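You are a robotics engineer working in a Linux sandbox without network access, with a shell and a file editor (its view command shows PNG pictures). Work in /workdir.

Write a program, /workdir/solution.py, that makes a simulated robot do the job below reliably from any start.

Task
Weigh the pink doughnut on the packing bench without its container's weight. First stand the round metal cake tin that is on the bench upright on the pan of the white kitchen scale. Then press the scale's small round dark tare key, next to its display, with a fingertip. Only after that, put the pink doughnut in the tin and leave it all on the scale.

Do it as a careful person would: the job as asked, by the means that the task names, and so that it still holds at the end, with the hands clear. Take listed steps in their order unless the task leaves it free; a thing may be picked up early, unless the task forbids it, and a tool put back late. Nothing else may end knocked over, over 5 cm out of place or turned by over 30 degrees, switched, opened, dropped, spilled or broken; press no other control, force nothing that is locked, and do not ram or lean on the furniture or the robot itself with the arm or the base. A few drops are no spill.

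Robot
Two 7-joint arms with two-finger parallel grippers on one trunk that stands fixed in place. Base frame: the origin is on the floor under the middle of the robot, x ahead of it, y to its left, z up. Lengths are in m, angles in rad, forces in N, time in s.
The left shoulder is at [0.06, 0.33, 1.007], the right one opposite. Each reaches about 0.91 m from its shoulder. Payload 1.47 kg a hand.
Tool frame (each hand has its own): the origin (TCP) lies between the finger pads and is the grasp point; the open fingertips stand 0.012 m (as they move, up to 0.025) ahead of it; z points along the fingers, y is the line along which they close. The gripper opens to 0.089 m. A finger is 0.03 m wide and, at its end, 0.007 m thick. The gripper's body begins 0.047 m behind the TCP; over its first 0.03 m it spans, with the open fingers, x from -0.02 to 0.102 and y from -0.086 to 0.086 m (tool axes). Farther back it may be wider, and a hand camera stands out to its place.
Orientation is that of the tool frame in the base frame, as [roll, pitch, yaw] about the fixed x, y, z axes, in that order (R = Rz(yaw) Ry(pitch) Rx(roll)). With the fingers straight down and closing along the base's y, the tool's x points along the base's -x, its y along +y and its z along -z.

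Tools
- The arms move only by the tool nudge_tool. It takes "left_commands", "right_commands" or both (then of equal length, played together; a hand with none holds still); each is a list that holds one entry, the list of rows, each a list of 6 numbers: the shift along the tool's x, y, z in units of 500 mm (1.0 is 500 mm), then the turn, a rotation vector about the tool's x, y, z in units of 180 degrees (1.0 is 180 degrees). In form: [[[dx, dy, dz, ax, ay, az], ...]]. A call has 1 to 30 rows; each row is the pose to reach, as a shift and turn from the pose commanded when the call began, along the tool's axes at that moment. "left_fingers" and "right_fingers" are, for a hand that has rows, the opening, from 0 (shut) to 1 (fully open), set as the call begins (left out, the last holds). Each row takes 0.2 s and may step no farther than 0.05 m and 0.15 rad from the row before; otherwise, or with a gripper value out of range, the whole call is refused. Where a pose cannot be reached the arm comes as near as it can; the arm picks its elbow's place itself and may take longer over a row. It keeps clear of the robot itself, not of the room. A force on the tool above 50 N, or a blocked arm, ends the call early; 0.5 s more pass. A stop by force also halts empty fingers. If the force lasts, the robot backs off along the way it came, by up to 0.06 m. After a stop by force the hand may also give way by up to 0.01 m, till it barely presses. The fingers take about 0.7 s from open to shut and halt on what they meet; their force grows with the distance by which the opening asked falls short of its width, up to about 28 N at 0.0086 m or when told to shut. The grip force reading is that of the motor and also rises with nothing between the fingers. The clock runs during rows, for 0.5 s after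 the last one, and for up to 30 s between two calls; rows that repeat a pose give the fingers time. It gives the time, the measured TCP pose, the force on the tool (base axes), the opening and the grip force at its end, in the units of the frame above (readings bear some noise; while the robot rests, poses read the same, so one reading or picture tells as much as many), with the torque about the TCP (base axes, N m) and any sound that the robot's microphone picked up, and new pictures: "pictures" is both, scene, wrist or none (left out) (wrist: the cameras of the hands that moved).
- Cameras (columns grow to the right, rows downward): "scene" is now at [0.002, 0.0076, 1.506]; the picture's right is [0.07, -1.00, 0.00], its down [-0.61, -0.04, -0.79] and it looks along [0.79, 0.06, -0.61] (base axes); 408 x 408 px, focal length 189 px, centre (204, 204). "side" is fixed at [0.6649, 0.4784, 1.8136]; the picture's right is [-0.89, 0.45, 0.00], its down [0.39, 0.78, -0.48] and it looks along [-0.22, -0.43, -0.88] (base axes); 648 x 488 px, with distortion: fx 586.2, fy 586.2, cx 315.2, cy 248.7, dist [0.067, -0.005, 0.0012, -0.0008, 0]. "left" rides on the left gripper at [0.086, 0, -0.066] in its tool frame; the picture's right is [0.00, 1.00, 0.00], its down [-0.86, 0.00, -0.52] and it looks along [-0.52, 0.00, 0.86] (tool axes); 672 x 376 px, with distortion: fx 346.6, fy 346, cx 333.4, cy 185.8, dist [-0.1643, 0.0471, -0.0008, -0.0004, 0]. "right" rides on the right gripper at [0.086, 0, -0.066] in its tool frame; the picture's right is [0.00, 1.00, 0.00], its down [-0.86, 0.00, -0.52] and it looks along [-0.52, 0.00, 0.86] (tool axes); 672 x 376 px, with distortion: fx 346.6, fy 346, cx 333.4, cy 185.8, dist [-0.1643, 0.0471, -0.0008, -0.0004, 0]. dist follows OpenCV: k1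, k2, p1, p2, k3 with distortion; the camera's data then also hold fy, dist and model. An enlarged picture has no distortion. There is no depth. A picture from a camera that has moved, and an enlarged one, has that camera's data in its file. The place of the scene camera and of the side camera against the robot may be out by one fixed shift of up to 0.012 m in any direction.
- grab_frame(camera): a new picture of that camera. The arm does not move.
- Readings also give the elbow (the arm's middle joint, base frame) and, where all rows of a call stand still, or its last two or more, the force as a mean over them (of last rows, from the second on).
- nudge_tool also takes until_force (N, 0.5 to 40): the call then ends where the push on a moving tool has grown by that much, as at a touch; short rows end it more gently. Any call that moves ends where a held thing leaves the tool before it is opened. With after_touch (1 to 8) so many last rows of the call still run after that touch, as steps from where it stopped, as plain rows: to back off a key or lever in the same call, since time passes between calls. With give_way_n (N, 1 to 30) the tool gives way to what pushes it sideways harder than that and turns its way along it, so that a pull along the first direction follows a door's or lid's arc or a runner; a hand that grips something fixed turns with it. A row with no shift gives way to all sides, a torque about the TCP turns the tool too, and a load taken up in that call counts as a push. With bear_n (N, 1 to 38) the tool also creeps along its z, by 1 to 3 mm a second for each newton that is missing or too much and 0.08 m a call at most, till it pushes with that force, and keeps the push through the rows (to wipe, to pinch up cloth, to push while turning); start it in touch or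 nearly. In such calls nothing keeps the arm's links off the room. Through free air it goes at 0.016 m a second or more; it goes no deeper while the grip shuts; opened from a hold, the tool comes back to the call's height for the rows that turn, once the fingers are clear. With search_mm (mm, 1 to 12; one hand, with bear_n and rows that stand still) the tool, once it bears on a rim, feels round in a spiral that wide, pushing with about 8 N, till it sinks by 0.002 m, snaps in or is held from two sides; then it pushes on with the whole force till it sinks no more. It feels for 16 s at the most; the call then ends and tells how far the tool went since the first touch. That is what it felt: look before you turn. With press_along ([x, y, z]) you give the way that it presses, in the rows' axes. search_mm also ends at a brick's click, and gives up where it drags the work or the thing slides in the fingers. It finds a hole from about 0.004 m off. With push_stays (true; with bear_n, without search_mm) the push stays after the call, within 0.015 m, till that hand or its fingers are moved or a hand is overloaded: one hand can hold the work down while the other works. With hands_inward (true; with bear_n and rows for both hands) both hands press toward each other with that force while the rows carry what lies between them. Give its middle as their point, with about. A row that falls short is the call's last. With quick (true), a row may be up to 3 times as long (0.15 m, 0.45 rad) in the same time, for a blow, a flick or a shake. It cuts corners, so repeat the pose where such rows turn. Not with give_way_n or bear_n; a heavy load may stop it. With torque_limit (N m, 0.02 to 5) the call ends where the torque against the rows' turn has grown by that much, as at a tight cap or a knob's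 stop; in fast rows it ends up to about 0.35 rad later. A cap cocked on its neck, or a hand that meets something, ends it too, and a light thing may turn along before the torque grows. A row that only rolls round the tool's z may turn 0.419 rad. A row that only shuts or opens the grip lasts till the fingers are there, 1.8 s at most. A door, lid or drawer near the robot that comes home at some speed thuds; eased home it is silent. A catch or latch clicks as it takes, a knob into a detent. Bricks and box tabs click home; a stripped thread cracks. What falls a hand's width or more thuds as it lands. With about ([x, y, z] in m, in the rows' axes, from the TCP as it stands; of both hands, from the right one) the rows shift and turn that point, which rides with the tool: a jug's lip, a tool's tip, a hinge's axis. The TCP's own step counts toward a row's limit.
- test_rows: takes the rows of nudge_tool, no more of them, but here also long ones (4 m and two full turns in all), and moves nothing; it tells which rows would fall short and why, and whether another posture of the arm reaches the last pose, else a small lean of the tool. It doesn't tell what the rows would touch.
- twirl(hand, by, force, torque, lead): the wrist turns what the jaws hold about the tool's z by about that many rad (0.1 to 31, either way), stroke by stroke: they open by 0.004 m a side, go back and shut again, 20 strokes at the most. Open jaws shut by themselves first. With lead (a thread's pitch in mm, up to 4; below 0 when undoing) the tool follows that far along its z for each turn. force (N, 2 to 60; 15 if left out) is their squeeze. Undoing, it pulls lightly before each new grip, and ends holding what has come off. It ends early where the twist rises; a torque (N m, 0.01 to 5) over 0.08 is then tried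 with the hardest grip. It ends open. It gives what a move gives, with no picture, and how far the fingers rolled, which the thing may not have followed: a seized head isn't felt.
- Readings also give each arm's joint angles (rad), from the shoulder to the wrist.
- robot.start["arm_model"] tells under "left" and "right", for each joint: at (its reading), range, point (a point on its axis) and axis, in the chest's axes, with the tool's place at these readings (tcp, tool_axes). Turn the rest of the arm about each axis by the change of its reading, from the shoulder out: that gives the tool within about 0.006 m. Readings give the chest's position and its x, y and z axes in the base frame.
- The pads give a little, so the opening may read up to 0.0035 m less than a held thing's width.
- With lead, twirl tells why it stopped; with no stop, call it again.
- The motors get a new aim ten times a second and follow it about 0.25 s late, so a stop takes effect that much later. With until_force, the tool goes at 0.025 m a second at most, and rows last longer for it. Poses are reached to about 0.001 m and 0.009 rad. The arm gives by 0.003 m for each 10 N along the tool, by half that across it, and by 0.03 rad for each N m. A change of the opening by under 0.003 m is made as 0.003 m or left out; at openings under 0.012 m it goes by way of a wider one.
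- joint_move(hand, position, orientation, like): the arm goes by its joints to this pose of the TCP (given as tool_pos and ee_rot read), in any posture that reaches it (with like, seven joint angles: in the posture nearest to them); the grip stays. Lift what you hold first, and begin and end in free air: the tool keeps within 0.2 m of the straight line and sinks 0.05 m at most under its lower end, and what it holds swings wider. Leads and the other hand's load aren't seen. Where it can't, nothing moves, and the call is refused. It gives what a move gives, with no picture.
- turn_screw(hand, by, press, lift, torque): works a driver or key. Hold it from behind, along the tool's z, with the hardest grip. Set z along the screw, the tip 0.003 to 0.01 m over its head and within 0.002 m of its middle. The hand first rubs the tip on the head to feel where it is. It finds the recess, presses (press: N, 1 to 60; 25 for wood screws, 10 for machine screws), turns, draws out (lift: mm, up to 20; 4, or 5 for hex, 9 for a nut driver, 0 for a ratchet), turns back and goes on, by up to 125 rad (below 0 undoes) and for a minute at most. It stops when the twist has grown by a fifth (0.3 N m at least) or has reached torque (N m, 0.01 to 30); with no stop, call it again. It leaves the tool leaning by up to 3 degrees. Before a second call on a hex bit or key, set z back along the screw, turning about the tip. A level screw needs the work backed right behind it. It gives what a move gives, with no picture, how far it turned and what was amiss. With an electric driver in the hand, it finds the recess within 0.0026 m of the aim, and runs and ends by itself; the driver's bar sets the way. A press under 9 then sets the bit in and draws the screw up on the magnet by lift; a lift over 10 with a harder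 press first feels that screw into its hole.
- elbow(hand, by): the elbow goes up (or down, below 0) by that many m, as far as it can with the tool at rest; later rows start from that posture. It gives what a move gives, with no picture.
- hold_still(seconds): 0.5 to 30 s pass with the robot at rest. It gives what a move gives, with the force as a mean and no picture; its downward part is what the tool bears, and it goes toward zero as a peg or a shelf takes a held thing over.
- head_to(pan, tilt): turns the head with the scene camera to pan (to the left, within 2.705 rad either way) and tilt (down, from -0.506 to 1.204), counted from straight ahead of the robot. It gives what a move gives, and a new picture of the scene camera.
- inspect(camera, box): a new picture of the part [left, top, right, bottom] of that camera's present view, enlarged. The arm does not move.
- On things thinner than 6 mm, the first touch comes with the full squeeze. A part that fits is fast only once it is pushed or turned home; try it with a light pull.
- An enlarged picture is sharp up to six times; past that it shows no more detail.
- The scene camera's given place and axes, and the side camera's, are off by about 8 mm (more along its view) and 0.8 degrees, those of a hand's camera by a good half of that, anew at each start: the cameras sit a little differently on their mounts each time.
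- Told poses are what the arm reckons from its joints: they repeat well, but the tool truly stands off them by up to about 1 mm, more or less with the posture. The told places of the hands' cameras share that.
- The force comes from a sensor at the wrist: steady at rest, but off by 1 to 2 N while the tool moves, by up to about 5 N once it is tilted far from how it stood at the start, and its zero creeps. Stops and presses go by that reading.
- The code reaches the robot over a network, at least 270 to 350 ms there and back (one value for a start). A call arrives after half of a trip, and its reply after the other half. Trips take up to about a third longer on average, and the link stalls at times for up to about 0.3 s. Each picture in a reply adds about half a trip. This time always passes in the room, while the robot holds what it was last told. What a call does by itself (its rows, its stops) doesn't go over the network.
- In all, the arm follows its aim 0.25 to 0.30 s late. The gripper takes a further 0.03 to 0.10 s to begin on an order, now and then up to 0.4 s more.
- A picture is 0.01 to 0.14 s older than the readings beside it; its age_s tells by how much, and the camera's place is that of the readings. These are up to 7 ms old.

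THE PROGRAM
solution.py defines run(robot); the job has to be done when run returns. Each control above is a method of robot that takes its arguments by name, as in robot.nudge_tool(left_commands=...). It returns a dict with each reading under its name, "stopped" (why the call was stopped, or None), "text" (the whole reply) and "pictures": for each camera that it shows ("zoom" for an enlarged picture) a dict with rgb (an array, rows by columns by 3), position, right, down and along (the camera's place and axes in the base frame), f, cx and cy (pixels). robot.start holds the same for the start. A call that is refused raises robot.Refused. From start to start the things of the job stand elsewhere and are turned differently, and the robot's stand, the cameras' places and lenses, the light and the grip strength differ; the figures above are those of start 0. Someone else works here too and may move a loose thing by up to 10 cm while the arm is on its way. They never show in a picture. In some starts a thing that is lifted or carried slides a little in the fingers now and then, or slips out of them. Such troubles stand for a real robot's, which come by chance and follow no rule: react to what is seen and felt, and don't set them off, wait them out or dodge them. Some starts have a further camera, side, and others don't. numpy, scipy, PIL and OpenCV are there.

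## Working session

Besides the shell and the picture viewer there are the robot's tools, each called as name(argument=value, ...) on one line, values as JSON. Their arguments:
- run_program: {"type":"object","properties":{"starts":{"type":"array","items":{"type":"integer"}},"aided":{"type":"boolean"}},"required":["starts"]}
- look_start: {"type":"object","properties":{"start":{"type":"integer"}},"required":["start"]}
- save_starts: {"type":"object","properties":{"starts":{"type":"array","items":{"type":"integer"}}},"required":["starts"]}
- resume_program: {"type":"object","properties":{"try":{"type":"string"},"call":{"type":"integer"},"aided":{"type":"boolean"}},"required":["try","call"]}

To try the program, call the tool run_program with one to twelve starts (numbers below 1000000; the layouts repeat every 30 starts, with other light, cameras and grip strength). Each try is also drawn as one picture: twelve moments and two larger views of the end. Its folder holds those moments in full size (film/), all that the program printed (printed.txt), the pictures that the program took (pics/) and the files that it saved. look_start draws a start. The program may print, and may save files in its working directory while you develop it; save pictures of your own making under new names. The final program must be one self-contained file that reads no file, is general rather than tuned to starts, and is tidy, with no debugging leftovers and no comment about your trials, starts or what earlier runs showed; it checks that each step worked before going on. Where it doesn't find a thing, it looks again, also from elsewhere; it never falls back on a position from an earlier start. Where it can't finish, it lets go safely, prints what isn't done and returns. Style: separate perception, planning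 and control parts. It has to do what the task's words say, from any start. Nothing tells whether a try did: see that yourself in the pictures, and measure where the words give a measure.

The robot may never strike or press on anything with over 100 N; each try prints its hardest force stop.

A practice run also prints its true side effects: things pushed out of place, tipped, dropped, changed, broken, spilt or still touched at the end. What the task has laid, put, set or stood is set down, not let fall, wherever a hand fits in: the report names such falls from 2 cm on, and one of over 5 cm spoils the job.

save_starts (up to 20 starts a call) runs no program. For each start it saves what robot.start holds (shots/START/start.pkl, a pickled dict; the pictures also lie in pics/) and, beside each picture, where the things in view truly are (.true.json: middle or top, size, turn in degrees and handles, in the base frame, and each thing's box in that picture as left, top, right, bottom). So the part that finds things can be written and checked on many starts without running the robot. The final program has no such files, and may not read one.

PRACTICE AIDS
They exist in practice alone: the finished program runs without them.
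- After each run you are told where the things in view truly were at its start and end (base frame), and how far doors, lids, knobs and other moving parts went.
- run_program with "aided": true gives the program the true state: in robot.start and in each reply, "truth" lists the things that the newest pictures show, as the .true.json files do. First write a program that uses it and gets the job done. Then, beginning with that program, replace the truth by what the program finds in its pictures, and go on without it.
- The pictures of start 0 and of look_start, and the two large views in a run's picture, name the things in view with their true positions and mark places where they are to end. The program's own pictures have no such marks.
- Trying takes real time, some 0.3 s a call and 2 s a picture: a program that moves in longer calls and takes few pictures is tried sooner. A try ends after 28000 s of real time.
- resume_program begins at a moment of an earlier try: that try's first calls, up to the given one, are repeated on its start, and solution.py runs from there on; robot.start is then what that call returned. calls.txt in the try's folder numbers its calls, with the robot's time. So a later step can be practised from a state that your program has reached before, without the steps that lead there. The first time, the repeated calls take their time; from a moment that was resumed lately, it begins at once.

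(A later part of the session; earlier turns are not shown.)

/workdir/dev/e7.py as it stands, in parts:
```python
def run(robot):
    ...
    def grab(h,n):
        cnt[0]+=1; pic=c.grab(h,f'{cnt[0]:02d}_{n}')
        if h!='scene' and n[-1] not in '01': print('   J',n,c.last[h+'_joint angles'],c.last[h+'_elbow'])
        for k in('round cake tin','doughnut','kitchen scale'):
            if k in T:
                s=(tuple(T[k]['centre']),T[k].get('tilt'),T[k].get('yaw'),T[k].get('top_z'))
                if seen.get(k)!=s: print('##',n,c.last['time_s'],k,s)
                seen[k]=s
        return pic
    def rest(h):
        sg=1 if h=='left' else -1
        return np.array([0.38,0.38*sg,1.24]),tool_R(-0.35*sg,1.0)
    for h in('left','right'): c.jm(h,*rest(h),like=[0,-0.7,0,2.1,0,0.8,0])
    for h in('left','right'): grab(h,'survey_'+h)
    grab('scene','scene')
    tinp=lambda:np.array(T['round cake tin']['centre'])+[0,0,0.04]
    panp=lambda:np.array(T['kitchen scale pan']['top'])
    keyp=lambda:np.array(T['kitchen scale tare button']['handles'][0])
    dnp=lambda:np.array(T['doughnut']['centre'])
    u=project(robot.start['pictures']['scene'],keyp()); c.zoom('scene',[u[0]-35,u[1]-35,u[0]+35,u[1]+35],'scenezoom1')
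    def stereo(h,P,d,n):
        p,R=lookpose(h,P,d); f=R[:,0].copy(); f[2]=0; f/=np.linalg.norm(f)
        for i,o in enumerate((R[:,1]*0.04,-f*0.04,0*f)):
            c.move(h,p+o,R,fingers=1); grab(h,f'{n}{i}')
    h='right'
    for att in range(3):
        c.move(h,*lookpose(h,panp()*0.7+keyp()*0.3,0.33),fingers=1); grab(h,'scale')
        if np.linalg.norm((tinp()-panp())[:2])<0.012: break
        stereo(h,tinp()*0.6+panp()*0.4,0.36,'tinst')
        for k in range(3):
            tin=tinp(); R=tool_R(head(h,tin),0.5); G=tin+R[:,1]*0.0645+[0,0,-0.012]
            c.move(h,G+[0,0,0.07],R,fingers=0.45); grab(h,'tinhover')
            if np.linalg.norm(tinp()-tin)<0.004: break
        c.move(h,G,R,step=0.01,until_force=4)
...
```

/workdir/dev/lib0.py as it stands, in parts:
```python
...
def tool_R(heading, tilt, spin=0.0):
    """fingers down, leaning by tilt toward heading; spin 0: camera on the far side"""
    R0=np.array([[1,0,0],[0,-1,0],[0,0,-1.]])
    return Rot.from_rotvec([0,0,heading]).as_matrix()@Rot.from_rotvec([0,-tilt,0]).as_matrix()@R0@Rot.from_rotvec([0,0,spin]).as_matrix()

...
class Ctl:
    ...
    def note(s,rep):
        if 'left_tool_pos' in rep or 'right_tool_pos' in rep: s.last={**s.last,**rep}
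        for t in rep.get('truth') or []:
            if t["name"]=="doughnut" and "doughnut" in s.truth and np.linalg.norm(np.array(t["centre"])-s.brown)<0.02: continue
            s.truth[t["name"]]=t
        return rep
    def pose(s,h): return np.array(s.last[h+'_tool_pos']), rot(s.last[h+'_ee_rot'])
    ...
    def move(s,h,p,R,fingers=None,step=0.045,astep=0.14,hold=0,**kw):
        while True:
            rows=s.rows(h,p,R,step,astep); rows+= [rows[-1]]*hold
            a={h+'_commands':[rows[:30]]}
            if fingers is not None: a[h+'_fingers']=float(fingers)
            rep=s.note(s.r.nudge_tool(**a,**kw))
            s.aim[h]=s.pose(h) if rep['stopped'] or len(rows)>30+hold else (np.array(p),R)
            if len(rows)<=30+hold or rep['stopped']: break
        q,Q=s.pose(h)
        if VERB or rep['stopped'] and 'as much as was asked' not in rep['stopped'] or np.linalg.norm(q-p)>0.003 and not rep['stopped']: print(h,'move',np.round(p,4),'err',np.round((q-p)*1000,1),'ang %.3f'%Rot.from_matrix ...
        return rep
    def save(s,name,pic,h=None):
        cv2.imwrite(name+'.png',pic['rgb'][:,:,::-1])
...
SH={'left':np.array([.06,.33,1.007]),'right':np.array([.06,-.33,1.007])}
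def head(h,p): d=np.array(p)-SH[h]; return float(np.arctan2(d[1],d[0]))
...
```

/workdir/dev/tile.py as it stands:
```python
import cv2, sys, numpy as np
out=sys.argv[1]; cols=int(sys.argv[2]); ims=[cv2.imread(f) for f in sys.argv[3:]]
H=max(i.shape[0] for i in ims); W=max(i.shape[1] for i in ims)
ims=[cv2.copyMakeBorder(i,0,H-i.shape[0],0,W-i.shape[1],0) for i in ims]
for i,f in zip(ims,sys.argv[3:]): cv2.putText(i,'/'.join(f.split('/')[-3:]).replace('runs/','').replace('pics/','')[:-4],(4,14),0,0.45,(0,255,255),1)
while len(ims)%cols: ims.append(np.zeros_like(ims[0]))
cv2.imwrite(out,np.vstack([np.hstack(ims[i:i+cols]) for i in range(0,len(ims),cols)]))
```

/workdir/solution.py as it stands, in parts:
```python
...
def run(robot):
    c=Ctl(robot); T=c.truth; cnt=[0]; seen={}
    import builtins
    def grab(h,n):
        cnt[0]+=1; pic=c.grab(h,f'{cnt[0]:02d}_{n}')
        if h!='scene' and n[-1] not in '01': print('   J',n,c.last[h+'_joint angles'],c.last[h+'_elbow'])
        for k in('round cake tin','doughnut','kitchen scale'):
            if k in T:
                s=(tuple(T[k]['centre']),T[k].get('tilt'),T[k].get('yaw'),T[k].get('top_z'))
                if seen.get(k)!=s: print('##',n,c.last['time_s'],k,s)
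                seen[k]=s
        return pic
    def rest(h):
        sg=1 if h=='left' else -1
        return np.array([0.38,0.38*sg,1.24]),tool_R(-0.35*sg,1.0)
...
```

```bash
cd /workdir && python - <<'E'
s=open('dev/e7.py').read()
old=s[s.index("    def rest(h):"):s.index("    for h in('left','right'): grab(h,'survey_'+h)")]
new='''    def perch(h,hd,tilt=0.85):
        return SH[h]*[1,1,0]+[0.43*np.cos(hd),0.43*np.sin(hd),1.22],tool_R(hd,tilt)
    def rest(h):
        sg=1 if h=='left' else -1
        return perch(h,0.25*sg,0.7)
    pan0=robot.start['head pan, tilt'][0]
    for h in('left','right'):
        sg=1 if h=='left' else -1
        p,R=c.pose(h); m=robot.start['arm_model'][h]
        sign=np.sign(np.dot(m['axis'][6],m['tool_axes'][2]))
        want=R.T@tool_R(head(h,p),0)[:,0]; a0=np.arctan2(want[1],want[0])
        a=min((a0,a0-2*np.pi,a0+2*np.pi),key=lambda a:abs(c.last[h+'_joint angles'][6]+sign*a))
        n=int(np.ceil(abs(a)/0.35))
        c.note(robot.nudge_tool(**{h+'_commands':[[[0,0,0,0,0,float(a*k/n/np.pi)] for k in range(1,n+1)]]}))
        c.aim[h]=(p,R@Rot.from_rotvec([0,0,a]).as_matrix())
        hd=head(h,[0.7*np.cos(pan0),0.7*np.sin(pan0),0]); hd=sg*max(sg*hd,-0.35)
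        c.move(h,*perch(h,hd))
'''
s=s.replace(old,new)
s=s.replace("    h='right'\n","    h='right'; c.move('left',*rest('left'))\n")
s=s.replace("        if h!='scene' and n[-1] not in '01': print('   J',n,c.last[h+'_joint angles'],c.last[h+'_elbow'])","        if h!='scene' and n in('survey_left','survey_right','tinhover','key2','dngrip','dnin'): print('   J',n,np.round(c.last[h+'_joint angles'],1),c.last[h+'_elbow'][2])")
open('dev/e8.py','w').write(s)
E
cat dev/lib0.py dev/e8.py > solution.py
```

```text
(no output)
```

run_program(starts=[0,13,2], aided=true)

```text
start 0: the program ran to its end; ended at 100 s after 66 calls; force stops 0; side effects: none; picture: runs/013_start0/film.png
truly, at the start (base frame, m): round cake tin middle [0.67, -0.28, 0.89], turned 0.0 degrees; kitchen scale pan top [0.608, -0.01, 0.868], turned -90.0 degrees; kitchen scale tare button middle [0.504, -0.065, 0.869], slid to -0.0 (shut 0.0, open 0.002); doughnut middle [0.77, 0.11, 0.866]; sponge middle [0.53, -0.7, 0.866]; cookie middle [0.565, 0.235, 0.861], turned 0.0 degrees; kitchen scale middle [0.59, -0.01, 0.859], turned -90.0 degrees
truly, at the end (base frame, m): round cake tin middle [0.609, -0.01, 0.908], turned 25.0 degrees; kitchen scale pan top [0.608, -0.01, 0.868], turned -90.0 degrees; kitchen scale tare button middle [0.504, -0.065, 0.869], slid to -0.0 (shut 0.0, open 0.002); doughnut middle [0.601, -0.007, 0.889]; kitchen scale middle [0.59, -0.01, 0.859], turned -90.0 degrees; order card middle [0.55, -0.23, 0.85], turned -90.0 degrees; cookie middle [0.565, 0.235, 0.861], turned 0.0 degrees; cookie middle [0.675, 0.235, 0.861], turned 70.0 degrees; rubber stamp middle [0.77, -0.19, 0.889], turned -85.0 degrees; order card middle [0.55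, -0.38, 0.85], turned -85.0 degrees; desk fan vanes middle [0.845, -0.627, 1.115], turned to 0.0 degrees (shut 0.0, open 180.0); baking tray middle [0.62, 0.35, 0.859], turned 90.0 degrees; doughnut middle [0.68, 0.345, 0.87]; sponge middle [0.53, -0.7, 0.866]; tape dispenser middle [0.91, 0.1, 0.886], turned -80.0 degrees
truly, parts that move: kitchen scale tare button slides from 0 (shut) to 2 (open) mm: -0 at the start, -0 to 1.3 on the way, -0 at the end; desk fan speed dial turns from 0 (shut) to 120 (open) degrees: 0 at the start, 0 to 0 on the way, 0 at the end; desk fan vanes turns from 0 (shut) to 180 (open) degrees: 0 at the start, 0 to 0 on the way, 0 at the end
   J survey_left [ 0.6 -0.7 -0.2  2.3 -0.3  0.7  0.2] 1.2599
## survey_left 10.3 round cake tin ((0.67, -0.28, 0.89), 0, 0.0, None)
## survey_left 10.3 doughnut ((0.77, 0.11, 0.866), None, None, 0.883)
## survey_left 10.3 kitchen scale ((0.59, -0.01, 0.859), 0, -90.0, None)
   J survey_right [ 0.1 -0.7  0.2  2.3  0.2  0.7 -0.2] 1.261
   J tinhover [-0.1  0.2  0.1  2.   0.1  0.5 -0.2] 1.2869
## tinup 33.9 round cake tin ((0.671, -0.28, 0.936), 1, -1.0, None)
## tinover 38.2 round cake tin ((0.609, -0.009, 0.936), 1, 25.0, None)
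## scale 47.2 round cake tin ((0.609, -0.01, 0.908), 0, 25.0, None)
## heard click
   J key2 [ 0.  -0.2  0.6  2.4 -0.4  0.5  0.9] 1.3021
right move [ 0.4766 -0.4364  1.22  ] err [ 0.2 -2.3 -2.2] ang 0.008 F [2.1, -2.1, 0.9] T [0.25, 0.34, 0.13] w 0.0888 ff 0.0 
## tilts 0.55 0
## touch [-0.00108136 -0.00106775 -0.00229972]
   J dngrip [ 0.5  0.7 -0.2  1.5  0.3  0.4 -0.2] 1.1951
## dngrip 82.5 doughnut ((0.769, 0.109, 0.867), None, None, 0.884)
## dnup 85.5 doughnut ((0.769, 0.109, 0.987), None, None, 1.006)
## dnover 88.3 doughnut ((0.606, -0.008, 0.99), None, None, 1.02)
   J dnin [ 0.7  0.7 -0.2  1.3  0.1  1.2 -0. ] 1.2061
## dnin 91.2 doughnut ((0.606, -0.009, 0.905), None, None, 0.934)
## rel [-4. -0. 12.]
## scale_d 99.3 doughnut ((0.601, -0.007, 0.889), None, None, 0.905)

start 13: the program ran to its end; ended at 96 s after 66 calls; force stops 0; side effects: none; picture: runs/013_start13/film.png
truly, at the start (base frame, m): round cake tin middle [0.77, -0.38, 0.89], turned 0.0 degrees; kitchen scale pan top [0.708, -0.11, 0.868], turned -90.0 degrees; kitchen scale tare button middle [0.604, -0.165, 0.869], slid to -0.0 (shut 0.0, open 0.002); doughnut middle [0.87, 0.01, 0.866]; order card middle [0.65, -0.33, 0.85], turned -90.0 degrees; cookie middle [0.665, 0.135, 0.861], turned 0.0 degrees
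truly, at the end (base frame, m): round cake tin middle [0.711, -0.107, 0.908], turned 20.0 degrees; kitchen scale pan top [0.708, -0.11, 0.868], turned -90.0 degrees; kitchen scale tare button middle [0.604, -0.165, 0.869], slid to -0.0 (shut 0.0, open 0.002); doughnut middle [0.702, -0.103, 0.889]; kitchen scale middle [0.69, -0.11, 0.859], turned -90.0 degrees; order card middle [0.65, -0.33, 0.85], turned -90.0 degrees; cookie middle [0.665, 0.135, 0.861], turned 0.0 degrees; cookie middle [0.775, 0.135, 0.861], turned 70.0 degrees; rubber stamp middle [0.87, -0.29, 0.889], turned -85.0 degrees; order card middle [0.65, -0.48, 0.85], turned -85.0 degrees; baking tray middle [0.72, 0.25, 0.859], turned 90.0 degrees; doughnut middle [0.78, 0.245, 0.87]; tape dispenser middle [1.01, 0.0, 0.886], turned -80.0 degrees; ink pad middle [1.01, -0.29, 0.858], turned -90.0 degrees
truly, parts that move: kitchen scale tare button slides from 0 (shut) to 2 (open) mm: -0 at the start, -0 to 1.3 on the way, -0 at the end; desk fan speed dial turns from 0 (shut) to 120 (open) degrees: 0 at the start, 0 to 0 on the way, 0 at the end; desk fan vanes turns from 0 (shut) to 180 (open) degrees: 0 at the start, 0 to 0 on the way, 0 at the end
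   J survey_left [ 0.4 -0.7 -0.   2.3 -0.1  0.7  0. ] 1.2628
## survey_left 9.3 round cake tin ((0.77, -0.38, 0.89), 0, 0.0, None)
## survey_left 9.3 doughnut ((0.87, 0.01, 0.866), None, None, 0.883)
## survey_left 9.3 kitchen scale ((0.69, -0.11, 0.859), 0, -90.0, None)
   J survey_right [ 0.4 -0.7 -0.   2.3 -0.1  0.7  0. ] 1.2629
   J tinhover [ 0.   0.5 -0.2  1.5  0.3  0.7 -0.3] 1.238
## tinup 32.6 round cake tin ((0.774, -0.378, 0.936), 1, -3.0, None)
## tinover 36.7 round cake tin ((0.711, -0.107, 0.935), 1, 20.0, None)
## scale 45.3 round cake tin ((0.712, -0.107, 0.908), 0, 20.0, None)
## heard click
   J key2 [ 0.3 -0.1  0.   2.3 -0.4  0.4  0.7] 1.3029
left move [ 0.6457 -0.1035  1.0981] err [-2.9 -1.7  2.8] ang 0.005 F [0.7, 0.6, -0.2] T [-0.11, 0.05, -0.09] w 0.0887 ff 0.4 
left move [ 0.8063 -0.0078  1.0006] err [-1.9 -1.8  2.3] ang 0.007 F [1.0, 0.1, -0.3] T [-0.05, 0.07, -0.06] w 0.0887 ff 0.1 
left move [0.7838 0.0441 1.0006] err [-2.4 -1.3  1.5] ang 0.007 F [0.7, 0.9, -0.5] T [-0.11, 0.03, -0.11] w 0.0887 ff 0.1 
## tilts 1.0000000000000002 0.4500000000000002
left move [0.8681 0.0107 0.8997] err [-1.8 -2.   1.3] ang 0.004 F [1.2, 0.9, -1.4] T [-0.13, -0.08, -0.17] w 0.0887 ff 0.1 
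## touch [-0.00210935 -0.00154692  0.00051794]
   J dngrip [ 0.3  1.2  0.   1.  -0.2 -0.   0.2] 1.075
## dngrip 77.2 doughnut ((0.869, 0.008, 0.867), None, None, 0.884)
## dnup 79.5 doughnut ((0.869, 0.008, 0.987), None, None, 1.006)
## dnover 82.8 doughnut ((0.712, -0.106, 0.987), None, None, 1.019)
   J dnin [ 0.5  0.9  0.2  1.  -0.2  0.8  0.1] 1.15
## dnin 86.3 doughnut ((0.713, -0.107, 0.911), None, None, 0.943)
## rel [-7. -1. 15.]
left move [ 0.712 -0.107  1.077] err [ -1.2   1.  -30. ] ang 0.003 F [0.3, 0.6, -1.1] T [-0.13, -0.04, -0.05] w 0.0887 ff 0.0 
left move [ 0.6457 -0.1035  1.0981] err [ -1.6   0.6 -31.4] ang 0.005 F [0.5, 0.1, -0.3] T [-0.02, 0.04, -0.04] w 0.0887 ff 0.0 
## scale_d 95.9 round cake tin ((0.711, -0.107, 0.908), 0, 20.0, None)
## scale_d 95.9 doughnut ((0.702, -0.103, 0.889), None, None, 0.905)

start 2: the program ran to its end; ended at 97 s after 66 calls; force stops 0; side effects: none; picture: runs/013_start2/film.png
truly, at the start (base frame, m): round cake tin middle [0.67, -0.38, 0.89], turned 0.0 degrees; kitchen scale pan top [0.608, -0.11, 0.868], turned -90.0 degrees; kitchen scale tare button middle [0.504, -0.165, 0.869], slid to -0.0 (shut 0.0, open 0.002); doughnut middle [0.77, 0.01, 0.866]; order card middle [0.55, -0.33, 0.85], turned -90.0 degrees; cookie middle [0.565, 0.135, 0.861], turned 0.0 degrees; kitchen scale middle [0.59, -0.11, 0.859], turned -90.0 degrees; order card middle [0.55, -0.48, 0.85], turned -85.0 degrees; cookie middle [0.675, 0.135, 0.861], turned 70.0 degrees
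truly, at the end (base frame, m): round cake tin middle [0.612, -0.109, 0.908], turned 23.0 degrees; kitchen scale pan top [0.608, -0.11, 0.868], turned -90.0 degrees; kitchen scale tare button middle [0.504, -0.165, 0.869], slid to -0.0 (shut 0.0, open 0.002); doughnut middle [0.605, -0.104, 0.889]; kitchen scale middle [0.59, -0.11, 0.859], turned -90.0 degrees; cookie middle [0.565, 0.135, 0.861], turned 0.0 degrees; order card middle [0.55, -0.33, 0.85], turned -90.0 degrees; cookie middle [0.675, 0.135, 0.861], turned 70.0 degrees; rubber stamp middle [0.77, -0.29, 0.889], turned -85.0 degrees; order card middle [0.55, -0.48, 0.85], turned -85.0 degrees; baking tray middle [0.62, 0.25, 0.859], turned 90.0 degrees; doughnut middle [0.68, 0.245, 0.87]; tape dispenser middle [0.91, 0.0, 0.886], turned -80.0 degrees; ink pad middle [0.91, -0.29, 0.858], turned -90.0 degrees
truly, parts that move: kitchen scale tare button slides from 0 (shut) to 2 (open) mm: -0 at the start, -0 to 1.4 on the way, -0 at the end
   J survey_left [ 0.5 -0.7 -0.1  2.3 -0.1  0.7  0.1] 1.2632
## survey_left 9.5 round cake tin ((0.67, -0.38, 0.89), 0, 0.0, None)
## survey_left 9.5 doughnut ((0.77, 0.01, 0.866), None, None, 0.883)
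## survey_left 9.5 kitchen scale ((0.59, -0.11, 0.859), 0, -90.0, None)
   J survey_right [ 0.4 -0.7 -0.1  2.3 -0.1  0.7  0.1] 1.2629
   J tinhover [ 0.1  0.2 -0.4  2.   0.2  0.5 -0.3] 1.2869
## tinup 32.8 round cake tin ((0.674, -0.38, 0.936), 1, -3.0, None)
## tinover 36.9 round cake tin ((0.612, -0.108, 0.935), 1, 23.0, None)
## scale 45.7 round cake tin ((0.612, -0.109, 0.908), 0, 23.0, None)
## heard click
   J key2 [ 0.2 -0.4  0.2  2.6 -0.3  0.4  0.7] 1.2969
## tilts 0.7000000000000001 0.15
## touch [-0.0008215  -0.00065087 -0.00091835]
   J dngrip [ 0.4  0.8  0.   1.5 -0.   0.2  0. ] 1.1762
## dngrip 80.0 doughnut ((0.769, 0.009, 0.867), None, None, 0.884)
## dnup 82.3 doughnut ((0.769, 0.01, 0.988), None, None, 1.006)
## dnover 85.0 doughnut ((0.609, -0.107, 0.989), None, None, 1.019)
   J dnin [ 0.6  0.8  0.1  1.1 -0.1  1.1  0. ] 1.1811
## dnin 87.8 doughnut ((0.61, -0.107, 0.907), None, None, 0.937)
## rel [-4.  0. 14.]
left move [ 0.612 -0.109  1.071] err [ -0.9   1.  -28.2] ang 0.008 F [0.1, -0.3, 0.1] T [0.05, 0.02, 0.01] w 0.0889 ff 0.1 
left move [ 0.5478 -0.1009  1.0981] err [ -1.5   1.6 -28.8] ang 0.005 F [0.1, -0.2, 0.0] T [0.04, 0.02, 0.0] w 0.0889 ff 0.0 
## scale_d 95.9 doughnut ((0.605, -0.104, 0.889), None, None, 0.905)
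```

```bash
cd /workdir && python - <<'E'
s=open('dev/lib0.py').read()
s=s.replace("VERB=0\n","VERB=0\nimport builtins\ndef print(*a):\n    with open('log.txt','a') as f: builtins.print(*a,file=f)\n")
s=s.replace("        q,Q=s.pose(h)\n","        q,Q=s.pose(h)\n        if not rep['stopped']:\n            k=1 if np.linalg.norm(q-p)>0.004 else 0.5; a,A=s.aim[h]; s.aim[h]=(a+k*(q-a),A@Rot.from_rotvec(k*Rot.from_matrix(A.T@Q).as_rotvec()).as_matrix())\n")
open('dev/lib1.py','w').write(s)
E
cat dev/lib1.py dev/e8.py > solution.py
```

```text
(no output)
```

run_program(starts=[1,3,4,5,6,7,8,9,10,11], aided=true)

```text
start 1: the program ran to its end; ended at 109 s after 68 calls; force stops 0; side effects: none; picture: runs/014_start1/film.png
truly, at the start (base frame, m): round cake tin middle [0.67, -0.33, 0.89], turned 0.0 degrees; kitchen scale pan top [0.608, -0.06, 0.868], turned -90.0 degrees; kitchen scale tare button middle [0.504, -0.115, 0.869], slid to -0.0 (shut 0.0, open 0.002); doughnut middle [0.77, 0.06, 0.866]; sponge middle [0.53, -0.75, 0.866]
truly, at the end (base frame, m): round cake tin middle [0.612, -0.059, 0.908], turned 27.0 degrees; kitchen scale pan top [0.608, -0.06, 0.868], turned -90.0 degrees; kitchen scale tare button middle [0.504, -0.115, 0.869], slid to -0.0 (shut 0.0, open 0.002); doughnut middle [0.604, -0.054, 0.889]; kitchen scale middle [0.59, -0.06, 0.859], turned -90.0 degrees; order card middle [0.55, -0.28, 0.85], turned -90.0 degrees; cookie middle [0.565, 0.185, 0.861], turned 0.0 degrees; cookie middle [0.675, 0.185, 0.861], turned 70.0 degrees; rubber stamp middle [0.77, -0.24, 0.889], turned -85.0 degrees; order card middle [0.55, -0.43, 0.85], turned -85.0 degrees; baking tray middle [0.62, 0.3, 0.859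], turned 90.0 degrees; doughnut middle [0.68, 0.295, 0.87]; spray bottle trigger middle [0.89, -0.393, 1.075], turned to -0.0 degrees (shut 0.0, open 20.0); tape dispenser middle [0.91, 0.05, 0.886], turned -80.0 degrees
truly, parts that move: kitchen scale tare button slides from 0 (shut) to 2 (open) mm: -0 at the start, -0 to 1.4 on the way, -0 at the end; spray bottle trigger turns from 0 (shut) to 20 (open) degrees: -0 at the start, -0 to -0 on the way, -0 at the end; desk fan speed dial turns from 0 (shut) to 120 (open) degrees: 0 at the start, 0 to 0 on the way, 0 at the end

start 3: the program ran to its end; ended at 105 s after 68 calls; force stops 0; side effects: none; picture: runs/014_start3/film.png
truly, at the start (base frame, m): round cake tin middle [0.67, -0.28, 0.89], turned 0.0 degrees; kitchen scale pan top [0.608, -0.01, 0.868], turned -90.0 degrees; kitchen scale tare button middle [0.504, -0.065, 0.869], slid to -0.0 (shut 0.0, open 0.002); doughnut middle [0.77, 0.11, 0.866]; cookie middle [0.565, 0.235, 0.861], turned 0.0 degrees; sponge middle [0.53, -0.7, 0.866]; kitchen scale middle [0.59, -0.01, 0.859], turned -90.0 degrees; cookie middle [0.675, 0.235, 0.861], turned 70.0 degrees; baking tray middle [0.62, 0.35, 0.859], turned 90.0 degrees
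truly, at the end (base frame, m): round cake tin middle [0.611, -0.01, 0.908], turned 15.0 degrees; kitchen scale pan top [0.608, -0.01, 0.868], turned -90.0 degrees; kitchen scale tare button middle [0.504, -0.065, 0.869], slid to -0.0 (shut 0.0, open 0.002); doughnut middle [0.604, -0.005, 0.889]; kitchen scale middle [0.59, -0.01, 0.859], turned -90.0 degrees; order card middle [0.55, -0.23, 0.85], turned -90.0 degrees; cookie middle [0.565, 0.235, 0.861], turned 0.0 degrees; cookie middle [0.675, 0.235, 0.861], turned 70.0 degrees; rubber stamp middle [0.77, -0.19, 0.889], turned -85.0 degrees; order card middle [0.55, -0.38, 0.85], turned -85.0 degrees; desk fan vanes middle [0.845, -0.627, 1.115], turned to 0.0 degrees (shut 0.0, open 180.0); baking tray middle [0.62, 0.35, 0.859], turned 90.0 degrees; doughnut middle [0.68, 0.345, 0.87]; tape dispenser middle [0.91, 0.1, 0.886], turned -80.0 degrees; sponge middle [0.53, -0.7, 0.866]
truly, parts that move: kitchen scale tare button slides from 0 (shut) to 2 (open) mm: -0 at the start, -0 to 1.5 on the way, -0 at the end; desk fan speed dial turns from 0 (shut) to 120 (open) degrees: 0 at the start, 0 to 0 on the way, 0 at the end; desk fan vanes turns from 0 (shut) to 180 (open) degrees: 0 at the start, 0 to 0 on the way, 0 at the end

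start 4: the program ran to its end; ended at 106 s after 66 calls; force stops 0; side effects: none; picture: runs/014_start4/film.png
truly, at the start (base frame, m): round cake tin middle [0.72, -0.23, 0.89], turned 0.0 degrees; kitchen scale pan top [0.658, 0.04, 0.868], turned -90.0 degrees; kitchen scale tare button middle [0.554, -0.015, 0.869], slid to -0.0 (shut 0.0, open 0.002); doughnut middle [0.82, 0.16, 0.866]
truly, at the end (base frame, m): round cake tin middle [0.659, 0.04, 0.908], turned 22.0 degrees; kitchen scale pan top [0.658, 0.04, 0.868], turned -90.0 degrees; kitchen scale tare button middle [0.554, -0.015, 0.869], slid to -0.0 (shut 0.0, open 0.002); doughnut middle [0.651, 0.046, 0.889]; kitchen scale middle [0.64, 0.04, 0.859], turned -90.0 degrees; order card middle [0.6, -0.18, 0.85], turned -90.0 degrees; cookie middle [0.615, 0.285, 0.861], turned 0.0 degrees; cookie middle [0.725, 0.285, 0.861], turned 70.0 degrees; rubber stamp middle [0.82, -0.14, 0.889], turned -85.0 degrees; order card middle [0.6, -0.33, 0.85], turned -85.0 degrees; sponge middle [0.58, -0.65, 0.866]; baking tray middle [0.67, 0.4, 0.859], turned 90.0 degrees; doughnut middle [0.73, 0.395, 0.87]; tape dispenser middle [0.96, 0.15, 0.886], turned -80.0 degrees
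truly, parts that move: kitchen scale tare button slides from 0 (shut) to 2 (open) mm: -0 at the start, -0 to 1.3 on the way, -0 at the end; desk fan speed dial turns from 0 (shut) to 120 (open) degrees: 0 at the start, 0 to 0 on the way, 0 at the end; desk fan vanes turns from 0 (shut) to 180 (open) degrees: 0 at the start, 0 to 0 on the way, 0 at the end

start 5: the program ran to its end; ended at 99 s after 66 calls; force stops 0; side effects: none; picture: runs/014_start5/film.png
truly, at the start (base frame, m): round cake tin middle [0.72, -0.38, 0.89], turned 0.0 degrees; kitchen scale pan top [0.658, -0.11, 0.868], turned -90.0 degrees; kitchen scale tare button middle [0.554, -0.165, 0.869], slid to -0.0 (shut 0.0, open 0.002); doughnut middle [0.82, 0.01, 0.866]; order card middle [0.6, -0.33, 0.85], turned -90.0 degrees; order card middle [0.6, -0.48, 0.85], turned -85.0 degrees; kitchen scale middle [0.64, -0.11, 0.859], turned -90.0 degrees
truly, at the end (base frame, m): round cake tin middle [0.66, -0.108, 0.908], turned 21.0 degrees; kitchen scale pan top [0.658, -0.11, 0.868], turned -90.0 degrees; kitchen scale tare button middle [0.554, -0.165, 0.869], slid to -0.0 (shut 0.0, open 0.002); doughnut middle [0.653, -0.104, 0.889]; kitchen scale middle [0.64, -0.11, 0.859], turned -90.0 degrees; order card middle [0.6, -0.33, 0.85], turned -90.0 degrees; cookie middle [0.615, 0.135, 0.861], turned 0.0 degrees; cookie middle [0.725, 0.135, 0.861], turned 70.0 degrees; rubber stamp middle [0.82, -0.29, 0.889], turned -85.0 degrees; order card middle [0.6, -0.48, 0.85], turned -85.0 degrees; baking tray middle [0.67, 0.25, 0.859], turned 90.0 degrees; doughnut middle [0.73, 0.245, 0.87]; tape dispenser middle [0.96, 0.0, 0.886], turned -80.0 degrees
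truly, parts that move: kitchen scale tare button slides from 0 (shut) to 2 (open) mm: -0 at the start, -0 to 1.4 on the way, -0 at the end

start 6: the program ran to its end; ended at 104 s after 66 calls; force stops 0; side effects: none; picture: runs/014_start6/film.png
truly, at the start (base frame, m): round cake tin middle [0.77, -0.28, 0.89], turned 0.0 degrees; kitchen scale pan top [0.708, -0.01, 0.868], turned -90.0 degrees; kitchen scale tare button middle [0.604, -0.065, 0.869], slid to -0.0 (shut 0.0, open 0.002); doughnut middle [0.87, 0.11, 0.866]; sponge middle [0.63, -0.7, 0.866]
truly, at the end (base frame, m): round cake tin middle [0.71, -0.011, 0.908], turned 21.0 degrees; kitchen scale pan top [0.708, -0.01, 0.868], turned -90.0 degrees; kitchen scale tare button middle [0.604, -0.065, 0.869], slid to -0.0 (shut 0.0, open 0.002); doughnut middle [0.702, -0.007, 0.889]; kitchen scale middle [0.69, -0.01, 0.859], turned -90.0 degrees; order card middle [0.65, -0.23, 0.85], turned -90.0 degrees; cookie middle [0.665, 0.235, 0.861], turned 0.0 degrees; cookie middle [0.775, 0.235, 0.861], turned 70.0 degrees; rubber stamp middle [0.87, -0.19, 0.889], turned -85.0 degrees; order card middle [0.65, -0.38, 0.85], turned -85.0 degrees; baking tray middle [0.72, 0.35, 0.859], turned 90.0 degrees; doughnut middle [0.78, 0.345, 0.87]; tape dispenser middle [1.01, 0.1, 0.886], turned -80.0 degrees
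truly, parts that move: kitchen scale tare button slides from 0 (shut) to 2 (open) mm: -0 at the start, -0 to 1.4 on the way, -0 at the end; spray bottle trigger turns from 0 (shut) to 20 (open) degrees: -0 at the start, -0 to -0 on the way, -0 at the end; desk fan speed dial turns from 0 (shut) to 120 (open) degrees: 0 at the start, 0 to 0 on the way, 0 at the end; desk fan vanes turns from 0 (shut) to 180 (open) degrees: 0 at the start, 0 to 0 on the way, 0 at the end

start 7: the program ran to its end; ended at 102 s after 66 calls; force stops 0; side effects: none; picture: runs/014_start7/film.png
truly, at the start (base frame, m): round cake tin middle [0.67, -0.28, 0.89], turned 0.0 degrees; kitchen scale pan top [0.608, -0.01, 0.868], turned -90.0 degrees; kitchen scale tare button middle [0.504, -0.065, 0.869], slid to -0.0 (shut 0.0, open 0.002); doughnut middle [0.77, 0.11, 0.866]; order card middle [0.55, -0.23, 0.85], turned -90.0 degrees; order card middle [0.55, -0.38, 0.85], turned -85.0 degrees; kitchen scale middle [0.59, -0.01, 0.859], turned -90.0 degrees; cookie middle [0.565, 0.235, 0.861], turned 0.0 degrees
truly, at the end (base frame, m): round cake tin middle [0.609, -0.009, 0.908], turned 24.0 degrees; kitchen scale pan top [0.608, -0.01, 0.868], turned -90.0 degrees; kitchen scale tare button middle [0.504, -0.065, 0.869], slid to -0.0 (shut 0.0, open 0.002); doughnut middle [0.602, -0.005, 0.889]; kitchen scale middle [0.59, -0.01, 0.859], turned -90.0 degrees; order card middle [0.55, -0.23, 0.85], turned -90.0 degrees; cookie middle [0.565, 0.235, 0.861], turned 0.0 degrees; cookie middle [0.675, 0.235, 0.861], turned 70.0 degrees; rubber stamp middle [0.77, -0.19, 0.889], turned -85.0 degrees; order card middle [0.55, -0.38, 0.85],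 turned -85.0 degrees; desk fan vanes middle [0.845, -0.627, 1.115], turned to 0.0 degrees (shut 0.0, open 180.0); baking tray middle [0.62, 0.35, 0.859], turned 90.0 degrees; doughnut middle [0.68, 0.345, 0.87]; tape dispenser middle [0.91, 0.1, 0.886], turned -80.0 degrees; sponge middle [0.53, -0.7, 0.866]
truly, parts that move: kitchen scale tare button slides from 0 (shut) to 2 (open) mm: -0 at the start, -0 to 1.3 on the way, -0 at the end; desk fan vanes turns from 0 (shut) to 180 (open) degrees: 0 at the start, 0 to 0 on the way, 0 at the end

start 8: the program ran to its end; ended at 100 s after 66 calls; force stops 0; side effects: none; picture: runs/014_start8/film.png
truly, at the start (base frame, m): round cake tin middle [0.72, -0.38, 0.89], turned 0.0 degrees; kitchen scale pan top [0.658, -0.11, 0.868], turned -90.0 degrees; kitchen scale tare button middle [0.554, -0.165, 0.869], slid to -0.0 (shut 0.0, open 0.002); doughnut middle [0.82, 0.01, 0.866]; order card middle [0.6, -0.33, 0.85], turned -90.0 degrees; cookie middle [0.615, 0.135, 0.861], turned 0.0 degrees; order card middle [0.6, -0.48, 0.85], turned -85.0 degrees; kitchen scale middle [0.64, -0.11, 0.859], turned -90.0 degrees
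truly, at the end (base frame, m): round cake tin middle [0.662, -0.11, 0.908], turned 22.0 degrees; kitchen scale pan top [0.658, -0.11, 0.868], turned -90.0 degrees; kitchen scale tare button middle [0.554, -0.165, 0.869], slid to -0.0 (shut 0.0, open 0.002); doughnut middle [0.654, -0.105, 0.889]; kitchen scale middle [0.64, -0.11, 0.859], turned -90.0 degrees; order card middle [0.6, -0.33, 0.85], turned -90.0 degrees; cookie middle [0.615, 0.135, 0.861], turned 0.0 degrees; cookie middle [0.725, 0.135, 0.861], turned 70.0 degrees; rubber stamp middle [0.82, -0.29, 0.889], turned -85.0 degrees; order card middle [0.6, -0.48, 0.85], turned -85.0 degrees; baking tray middle [0.67, 0.25, 0.859], turned 90.0 degrees; doughnut middle [0.73, 0.245, 0.87]; tape dispenser middle [0.96, 0.0, 0.886], turned -80.0 degrees
truly, parts that move: kitchen scale tare button slides from 0 (shut) to 2 (open) mm: -0 at the start, -0 to 1.5 on the way, -0 at the end

start 9: the program ran to its end; ended at 106 s after 66 calls; force stops 0; side effects: none; picture: runs/014_start9/film.png
truly, at the start (base frame, m): round cake tin middle [0.67, -0.28, 0.89], turned 0.0 degrees; kitchen scale pan top [0.608, -0.01, 0.868], turned -90.0 degrees; kitchen scale tare button middle [0.504, -0.065, 0.869], slid to -0.0 (shut 0.0, open 0.002); doughnut middle [0.77, 0.11, 0.866]; cookie middle [0.565, 0.235, 0.861], turned 0.0 degrees; kitchen scale middle [0.59, -0.01, 0.859], turned -90.0 degrees; order card middle [0.55, -0.23, 0.85], turned -90.0 degrees; cookie middle [0.675, 0.235, 0.861], turned 70.0 degrees; order card middle [0.55, -0.38, 0.85], turned -85.0 degrees
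truly, at the end (base frame, m): round cake tin middle [0.61, -0.009, 0.908], turned 25.0 degrees; kitchen scale pan top [0.608, -0.01, 0.868], turned -90.0 degrees; kitchen scale tare button middle [0.504, -0.065, 0.869], slid to -0.0 (shut 0.0, open 0.002); doughnut middle [0.602, -0.005, 0.889]; kitchen scale middle [0.59, -0.01, 0.859], turned -90.0 degrees; order card middle [0.55, -0.23, 0.85], turned -90.0 degrees; cookie middle [0.565, 0.235, 0.861], turned 0.0 degrees; cookie middle [0.675, 0.235, 0.861], turned 70.0 degrees; rubber stamp middle [0.77, -0.19, 0.889], turned -85.0 degrees; order card middle [0.55, -0.38, 0.85], turned -85.0 degrees; desk fan vanes middle [0.845, -0.627, 1.115], turned to 0.0 degrees (shut 0.0, open 180.0); baking tray middle [0.62, 0.35, 0.859], turned 90.0 degrees; doughnut middle [0.68, 0.345, 0.87]; tape dispenser middle [0.91, 0.1, 0.886], turned -80.0 degrees; sponge middle [0.53, -0.7, 0.866]
truly, parts that move: kitchen scale tare button slides from 0 (shut) to 2 (open) mm: -0 at the start, -0 to 1.4 on the way, -0 at the end; desk fan vanes turns from 0 (shut) to 180 (open) degrees: 0 at the start, 0 to 0 on the way, 0 at the end

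start 10: the program ran to its end; ended at 106 s after 68 calls; force stops 0; side effects: none; picture: runs/014_start10/film.png
truly, at the start (base frame, m): round cake tin middle [0.67, -0.33, 0.89], turned 0.0 degrees; kitchen scale pan top [0.608, -0.06, 0.868], turned -90.0 degrees; kitchen scale tare button middle [0.504, -0.115, 0.869], slid to -0.0 (shut 0.0, open 0.002); doughnut middle [0.77, 0.06, 0.866]; cookie middle [0.565, 0.185, 0.861], turned 0.0 degrees; order card middle [0.55, -0.28, 0.85], turned -90.0 degrees; kitchen scale middle [0.59, -0.06, 0.859], turned -90.0 degrees
truly, at the end (base frame, m): round cake tin middle [0.612, -0.058, 0.908], turned 29.0 degrees; kitchen scale pan top [0.608, -0.06, 0.868], turned -90.0 degrees; kitchen scale tare button middle [0.504, -0.115, 0.869], slid to -0.0 (shut 0.0, open 0.002); doughnut middle [0.606, -0.053, 0.889]; kitchen scale middle [0.59, -0.06, 0.859], turned -90.0 degrees; order card middle [0.55, -0.28, 0.85], turned -90.0 degrees; cookie middle [0.565, 0.185, 0.861], turned 0.0 degrees; cookie middle [0.675, 0.185, 0.861], turned 70.0 degrees; rubber stamp middle [0.77, -0.24, 0.889], turned -85.0 degrees; order card middle [0.55, -0.43, 0.85], turned -85.0 degrees; baking tray middle [0.62, 0.3, 0.859], turned 90.0 degrees; doughnut middle [0.68, 0.295, 0.87]; spray bottle trigger middle [0.89, -0.393, 1.075], turned to -0.0 degrees (shut 0.0, open 20.0); tape dispenser middle [0.91, 0.05, 0.886], turned -80.0 degrees
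truly, parts that move: kitchen scale tare button slides from 0 (shut) to 2 (open) mm: -0 at the start, -0 to 1.4 on the way, -0 at the end; spray bottle trigger turns from 0 (shut) to 20 (open) degrees: -0 at the start, -0 to -0 on the way, -0 at the end; desk fan speed dial turns from 0 (shut) to 120 (open) degrees: 0 at the start, 0 to 0 on the way, 0 at the end

start 11: the program ran to its end; ended at 96 s after 66 calls; force stops 0; side effects: none; picture: runs/014_start11/film.png
truly, at the start (base frame, m): round cake tin middle [0.67, -0.23, 0.89], turned 0.0 degrees; kitchen scale pan top [0.608, 0.04, 0.868], turned -90.0 degrees; kitchen scale tare button middle [0.504, -0.015, 0.869], slid to -0.0 (shut 0.0, open 0.002); doughnut middle [0.77, 0.16, 0.866]; kitchen scale middle [0.59, 0.04, 0.859], turned -90.0 degrees; cookie middle [0.565, 0.285, 0.861], turned 0.0 degrees; order card middle [0.55, -0.18, 0.85], turned -90.0 degrees
truly, at the end (base frame, m): round cake tin middle [0.61, 0.042, 0.908], turned 24.0 degrees; kitchen scale pan top [0.608, 0.04, 0.868], turned -90.0 degrees; kitchen scale tare button middle [0.504, -0.015, 0.869], slid to -0.0 (shut 0.0, open 0.002); doughnut middle [0.602, 0.046, 0.889]; kitchen scale middle [0.59, 0.04, 0.859], turned -90.0 degrees; order card middle [0.55, -0.18, 0.85], turned -90.0 degrees; cookie middle [0.565, 0.285, 0.861], turned 0.0 degrees; cookie middle [0.675, 0.285, 0.861], turned 70.0 degrees; rubber stamp middle [0.77, -0.14, 0.889], turned -85.0 degrees; order card middle [0.55, -0.33, 0.85], turned -85.0 degrees; desk fan vanes middle [0.845, -0.577, 1.115], turned to 0.0 degrees (shut 0.0, open 180.0); sponge middle [0.53, -0.65, 0.866]; baking tray middle [0.62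, 0.4, 0.859], turned 90.0 degrees; doughnut middle [0.68, 0.395, 0.87]; tape dispenser middle [0.91, 0.15, 0.886], turned -80.0 degrees
truly, parts that move: kitchen scale tare button slides from 0 (shut) to 2 (open) mm: -0 at the start, -0 to 1.4 on the way, -0 at the end; spray bottle trigger turns from 0 (shut) to 20 (open) degrees: -0 at the start, -0 to -0 on the way, -0 at the end; desk fan speed dial turns from 0 (shut) to 120 (open) degrees: 0 at the start, 0 to 0 on the way, 0 at the end; desk fan vanes turns from 0 (shut) to 180 (open) degrees: 0 at the start, 0 to 0 on the way, 0 at the end
```

```bash
cd /workdir && for s in 1 3 10; do echo == $s; grep -v "   J" runs/014_start$s/log.txt | cut -c1-170 | grep -v "survey_left\|dnup\|dnover\|dngrip\|heard"; done; grep -h "LOST\|move" runs/014_start{4,5,6,7,8,9,11}/log.txt | cut -c1-150; grep -h "touch\|rel\|tilts" runs/014_start*/log.txt | paste - - - | cut -c1-170
```

```text
== 1
## tinhover 27.4 round cake tin ((0.699, -0.395, 0.89), 0, -2.0, None)
## tinup 37.5 round cake tin ((0.702, -0.396, 0.936), 1, -5.0, None)
## tinover 42.6 round cake tin ((0.613, -0.058, 0.937), 1, 26.0, None)
## scale 52.3 round cake tin ((0.612, -0.059, 0.908), 0, 27.0, None)
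## tilts 0.6100000000000001 0.06
## touch [ 4.89472295e-05  2.29273589e-04 -1.37843259e-03]
## dnin 99.9 doughnut ((0.61, -0.058, 0.905), None, None, 0.935)
## rel [-3.  0. 14.]
left move [ 0.612  -0.0588  1.069 ] err [ -0.3   0.  -20.9] ang 0.004 F [0.2, 0.3, -0.1] T [-0.05, 0.03, 0.0] w 0.0887 ff 0.0 
## scale_d 108.7 doughnut ((0.604, -0.054, 0.889), None, None, 0.905)
== 3
## tinhover 28.7 round cake tin ((0.676, -0.196, 0.89), 0, 1.0, None)
## tinup 39.2 round cake tin ((0.679, -0.197, 0.936), 1, -3.0, None)
## tinover 42.6 round cake tin ((0.611, -0.009, 0.937), 1, 15.0, None)
## scale 51.8 round cake tin ((0.611, -0.01, 0.908), 0, 15.0, None)
## tilts 0.55 0
## touch [ 0.00031864 -0.00016775 -0.00179972]
## dnin 95.5 doughnut ((0.607, -0.008, 0.906), None, None, 0.936)
## rel [-4. -0. 13.]
## scale_d 104.2 doughnut ((0.604, -0.005, 0.889), None, None, 0.905)
== 10
## tinhover 26.2 round cake tin ((0.694, -0.396, 0.89), 0, 0.0, None)
## tinup 35.5 round cake tin ((0.698, -0.396, 0.936), 1, -3.0, None)
## tinover 40.4 round cake tin ((0.612, -0.057, 0.936), 1, 29.0, None)
## scale 49.3 round cake tin ((0.612, -0.058, 0.908), 0, 29.0, None)
## tilts 0.5800000000000001 0.03
## touch [ 0.0001316   0.0001739  -0.00219096]
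## dnin 95.8 doughnut ((0.61, -0.056, 0.907), None, None, 0.936)
## rel [-3.  1. 12.]
left move [ 0.6123 -0.0572  1.0692] err [ -0.6   0.8 -35.1] ang 0.004 F [-0.3, 0.1, -0.2] T [-0.02, -0.04, 0.0] w 0.0888 ff 0.0 
## scale_d 105.1 doughnut ((0.606, -0.053, 0.889), None, None, 0.905)
left move [0.659  0.0398 1.0684] err [ -1.    1.  -34.7] ang 0.002 F [-0.1, 0.0, 0.3] T [-0.02, -0.01, -0.01] w 0.0888 ff 0.1 
left move [ 0.6607 -0.1078  1.0738] err [  0.2   0.8 -27.9] ang 0.003 F [0.1, -0.6, 0.0] T [0.08, 0.01, 0.03] w 0.0883 ff 0.0 
left move [ 0.7102 -0.0111  1.0739] err [ -0.9   0.9 -19.7] ang 0.005 F [-0.2, -0.4, -0.4] T [0.06, -0.05, 0.0] w 0.0887 ff 0.1 
left move [ 0.6433 -0.0071  1.0981] err [ 0.3  0.4 -3.2] ang 0.004 F [0.6, -0.9, -2.0] T [0.06, -0.03, 0.05] w 0.0887 ff 0.0 
left move [ 0.6621 -0.1101  1.0732] err [ -0.7   0.7 -28.3] ang 0.005 F [-0.2, -0.3, 0.2] T [0.06, -0.02, 0.02] w 0.0887 ff 0.0 
## tilts 0.6100000000000001 0.06	## touch [ 4.89472295e-05  2.29273589e-04 -1.37843259e-03]	## rel [-3.  0. 14.]
## tilts 0.5800000000000001 0.03	## touch [ 0.0001316   0.0001739  -0.00219096]	## rel [-3.  1. 12.]
## tilts 0.55 0	## touch [-4.77398242e-04  4.67009876e-05 -1.89971519e-03]	## rel [-3. -0. 13.]
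## tilts 0.55 0	## touch [ 0.00031864 -0.00016775 -0.00179972]	## rel [-4. -0. 13.]
## tilts 0.55 0	## touch [ 2.33736983e-05  2.50034831e-04 -1.29971519e-03]	## rel [-3. -2. 14.]
## tilts 0.8500000000000001 0.30000000000000004	## touch [ 0.00014538  0.00023353 -0.0006445 ]	## rel [-6.  0. 14.]
## tilts 0.8200000000000001 0.27	## touch [ 2.93920519e-04 -5.14352028e-05 -5.86510126e-04]	## rel [-5.  0. 15.]
## tilts 0.55 0	## touch [-0.00058136  0.00023225 -0.00179972]	## rel [-2. -0. 13.]
## tilts 0.8500000000000001 0.30000000000000004	## touch [ 0.00024538  0.00053353 -0.0004445 ]	## rel [-6. -0. 13.]
## tilts 0.55 0	## touch [ 0.00021864  0.00043225 -0.00079972]	## rel [-3.  0. 13.]
```

```bash
cd /workdir && python dev/tile.py dev/t.png 3 runs/014_start{1,3,4,5,6,7}/01*.png runs/014_start{8,9,10,11}/02*.png runs/013_start{13,2}/02*.png
```

```text
(no output)
```

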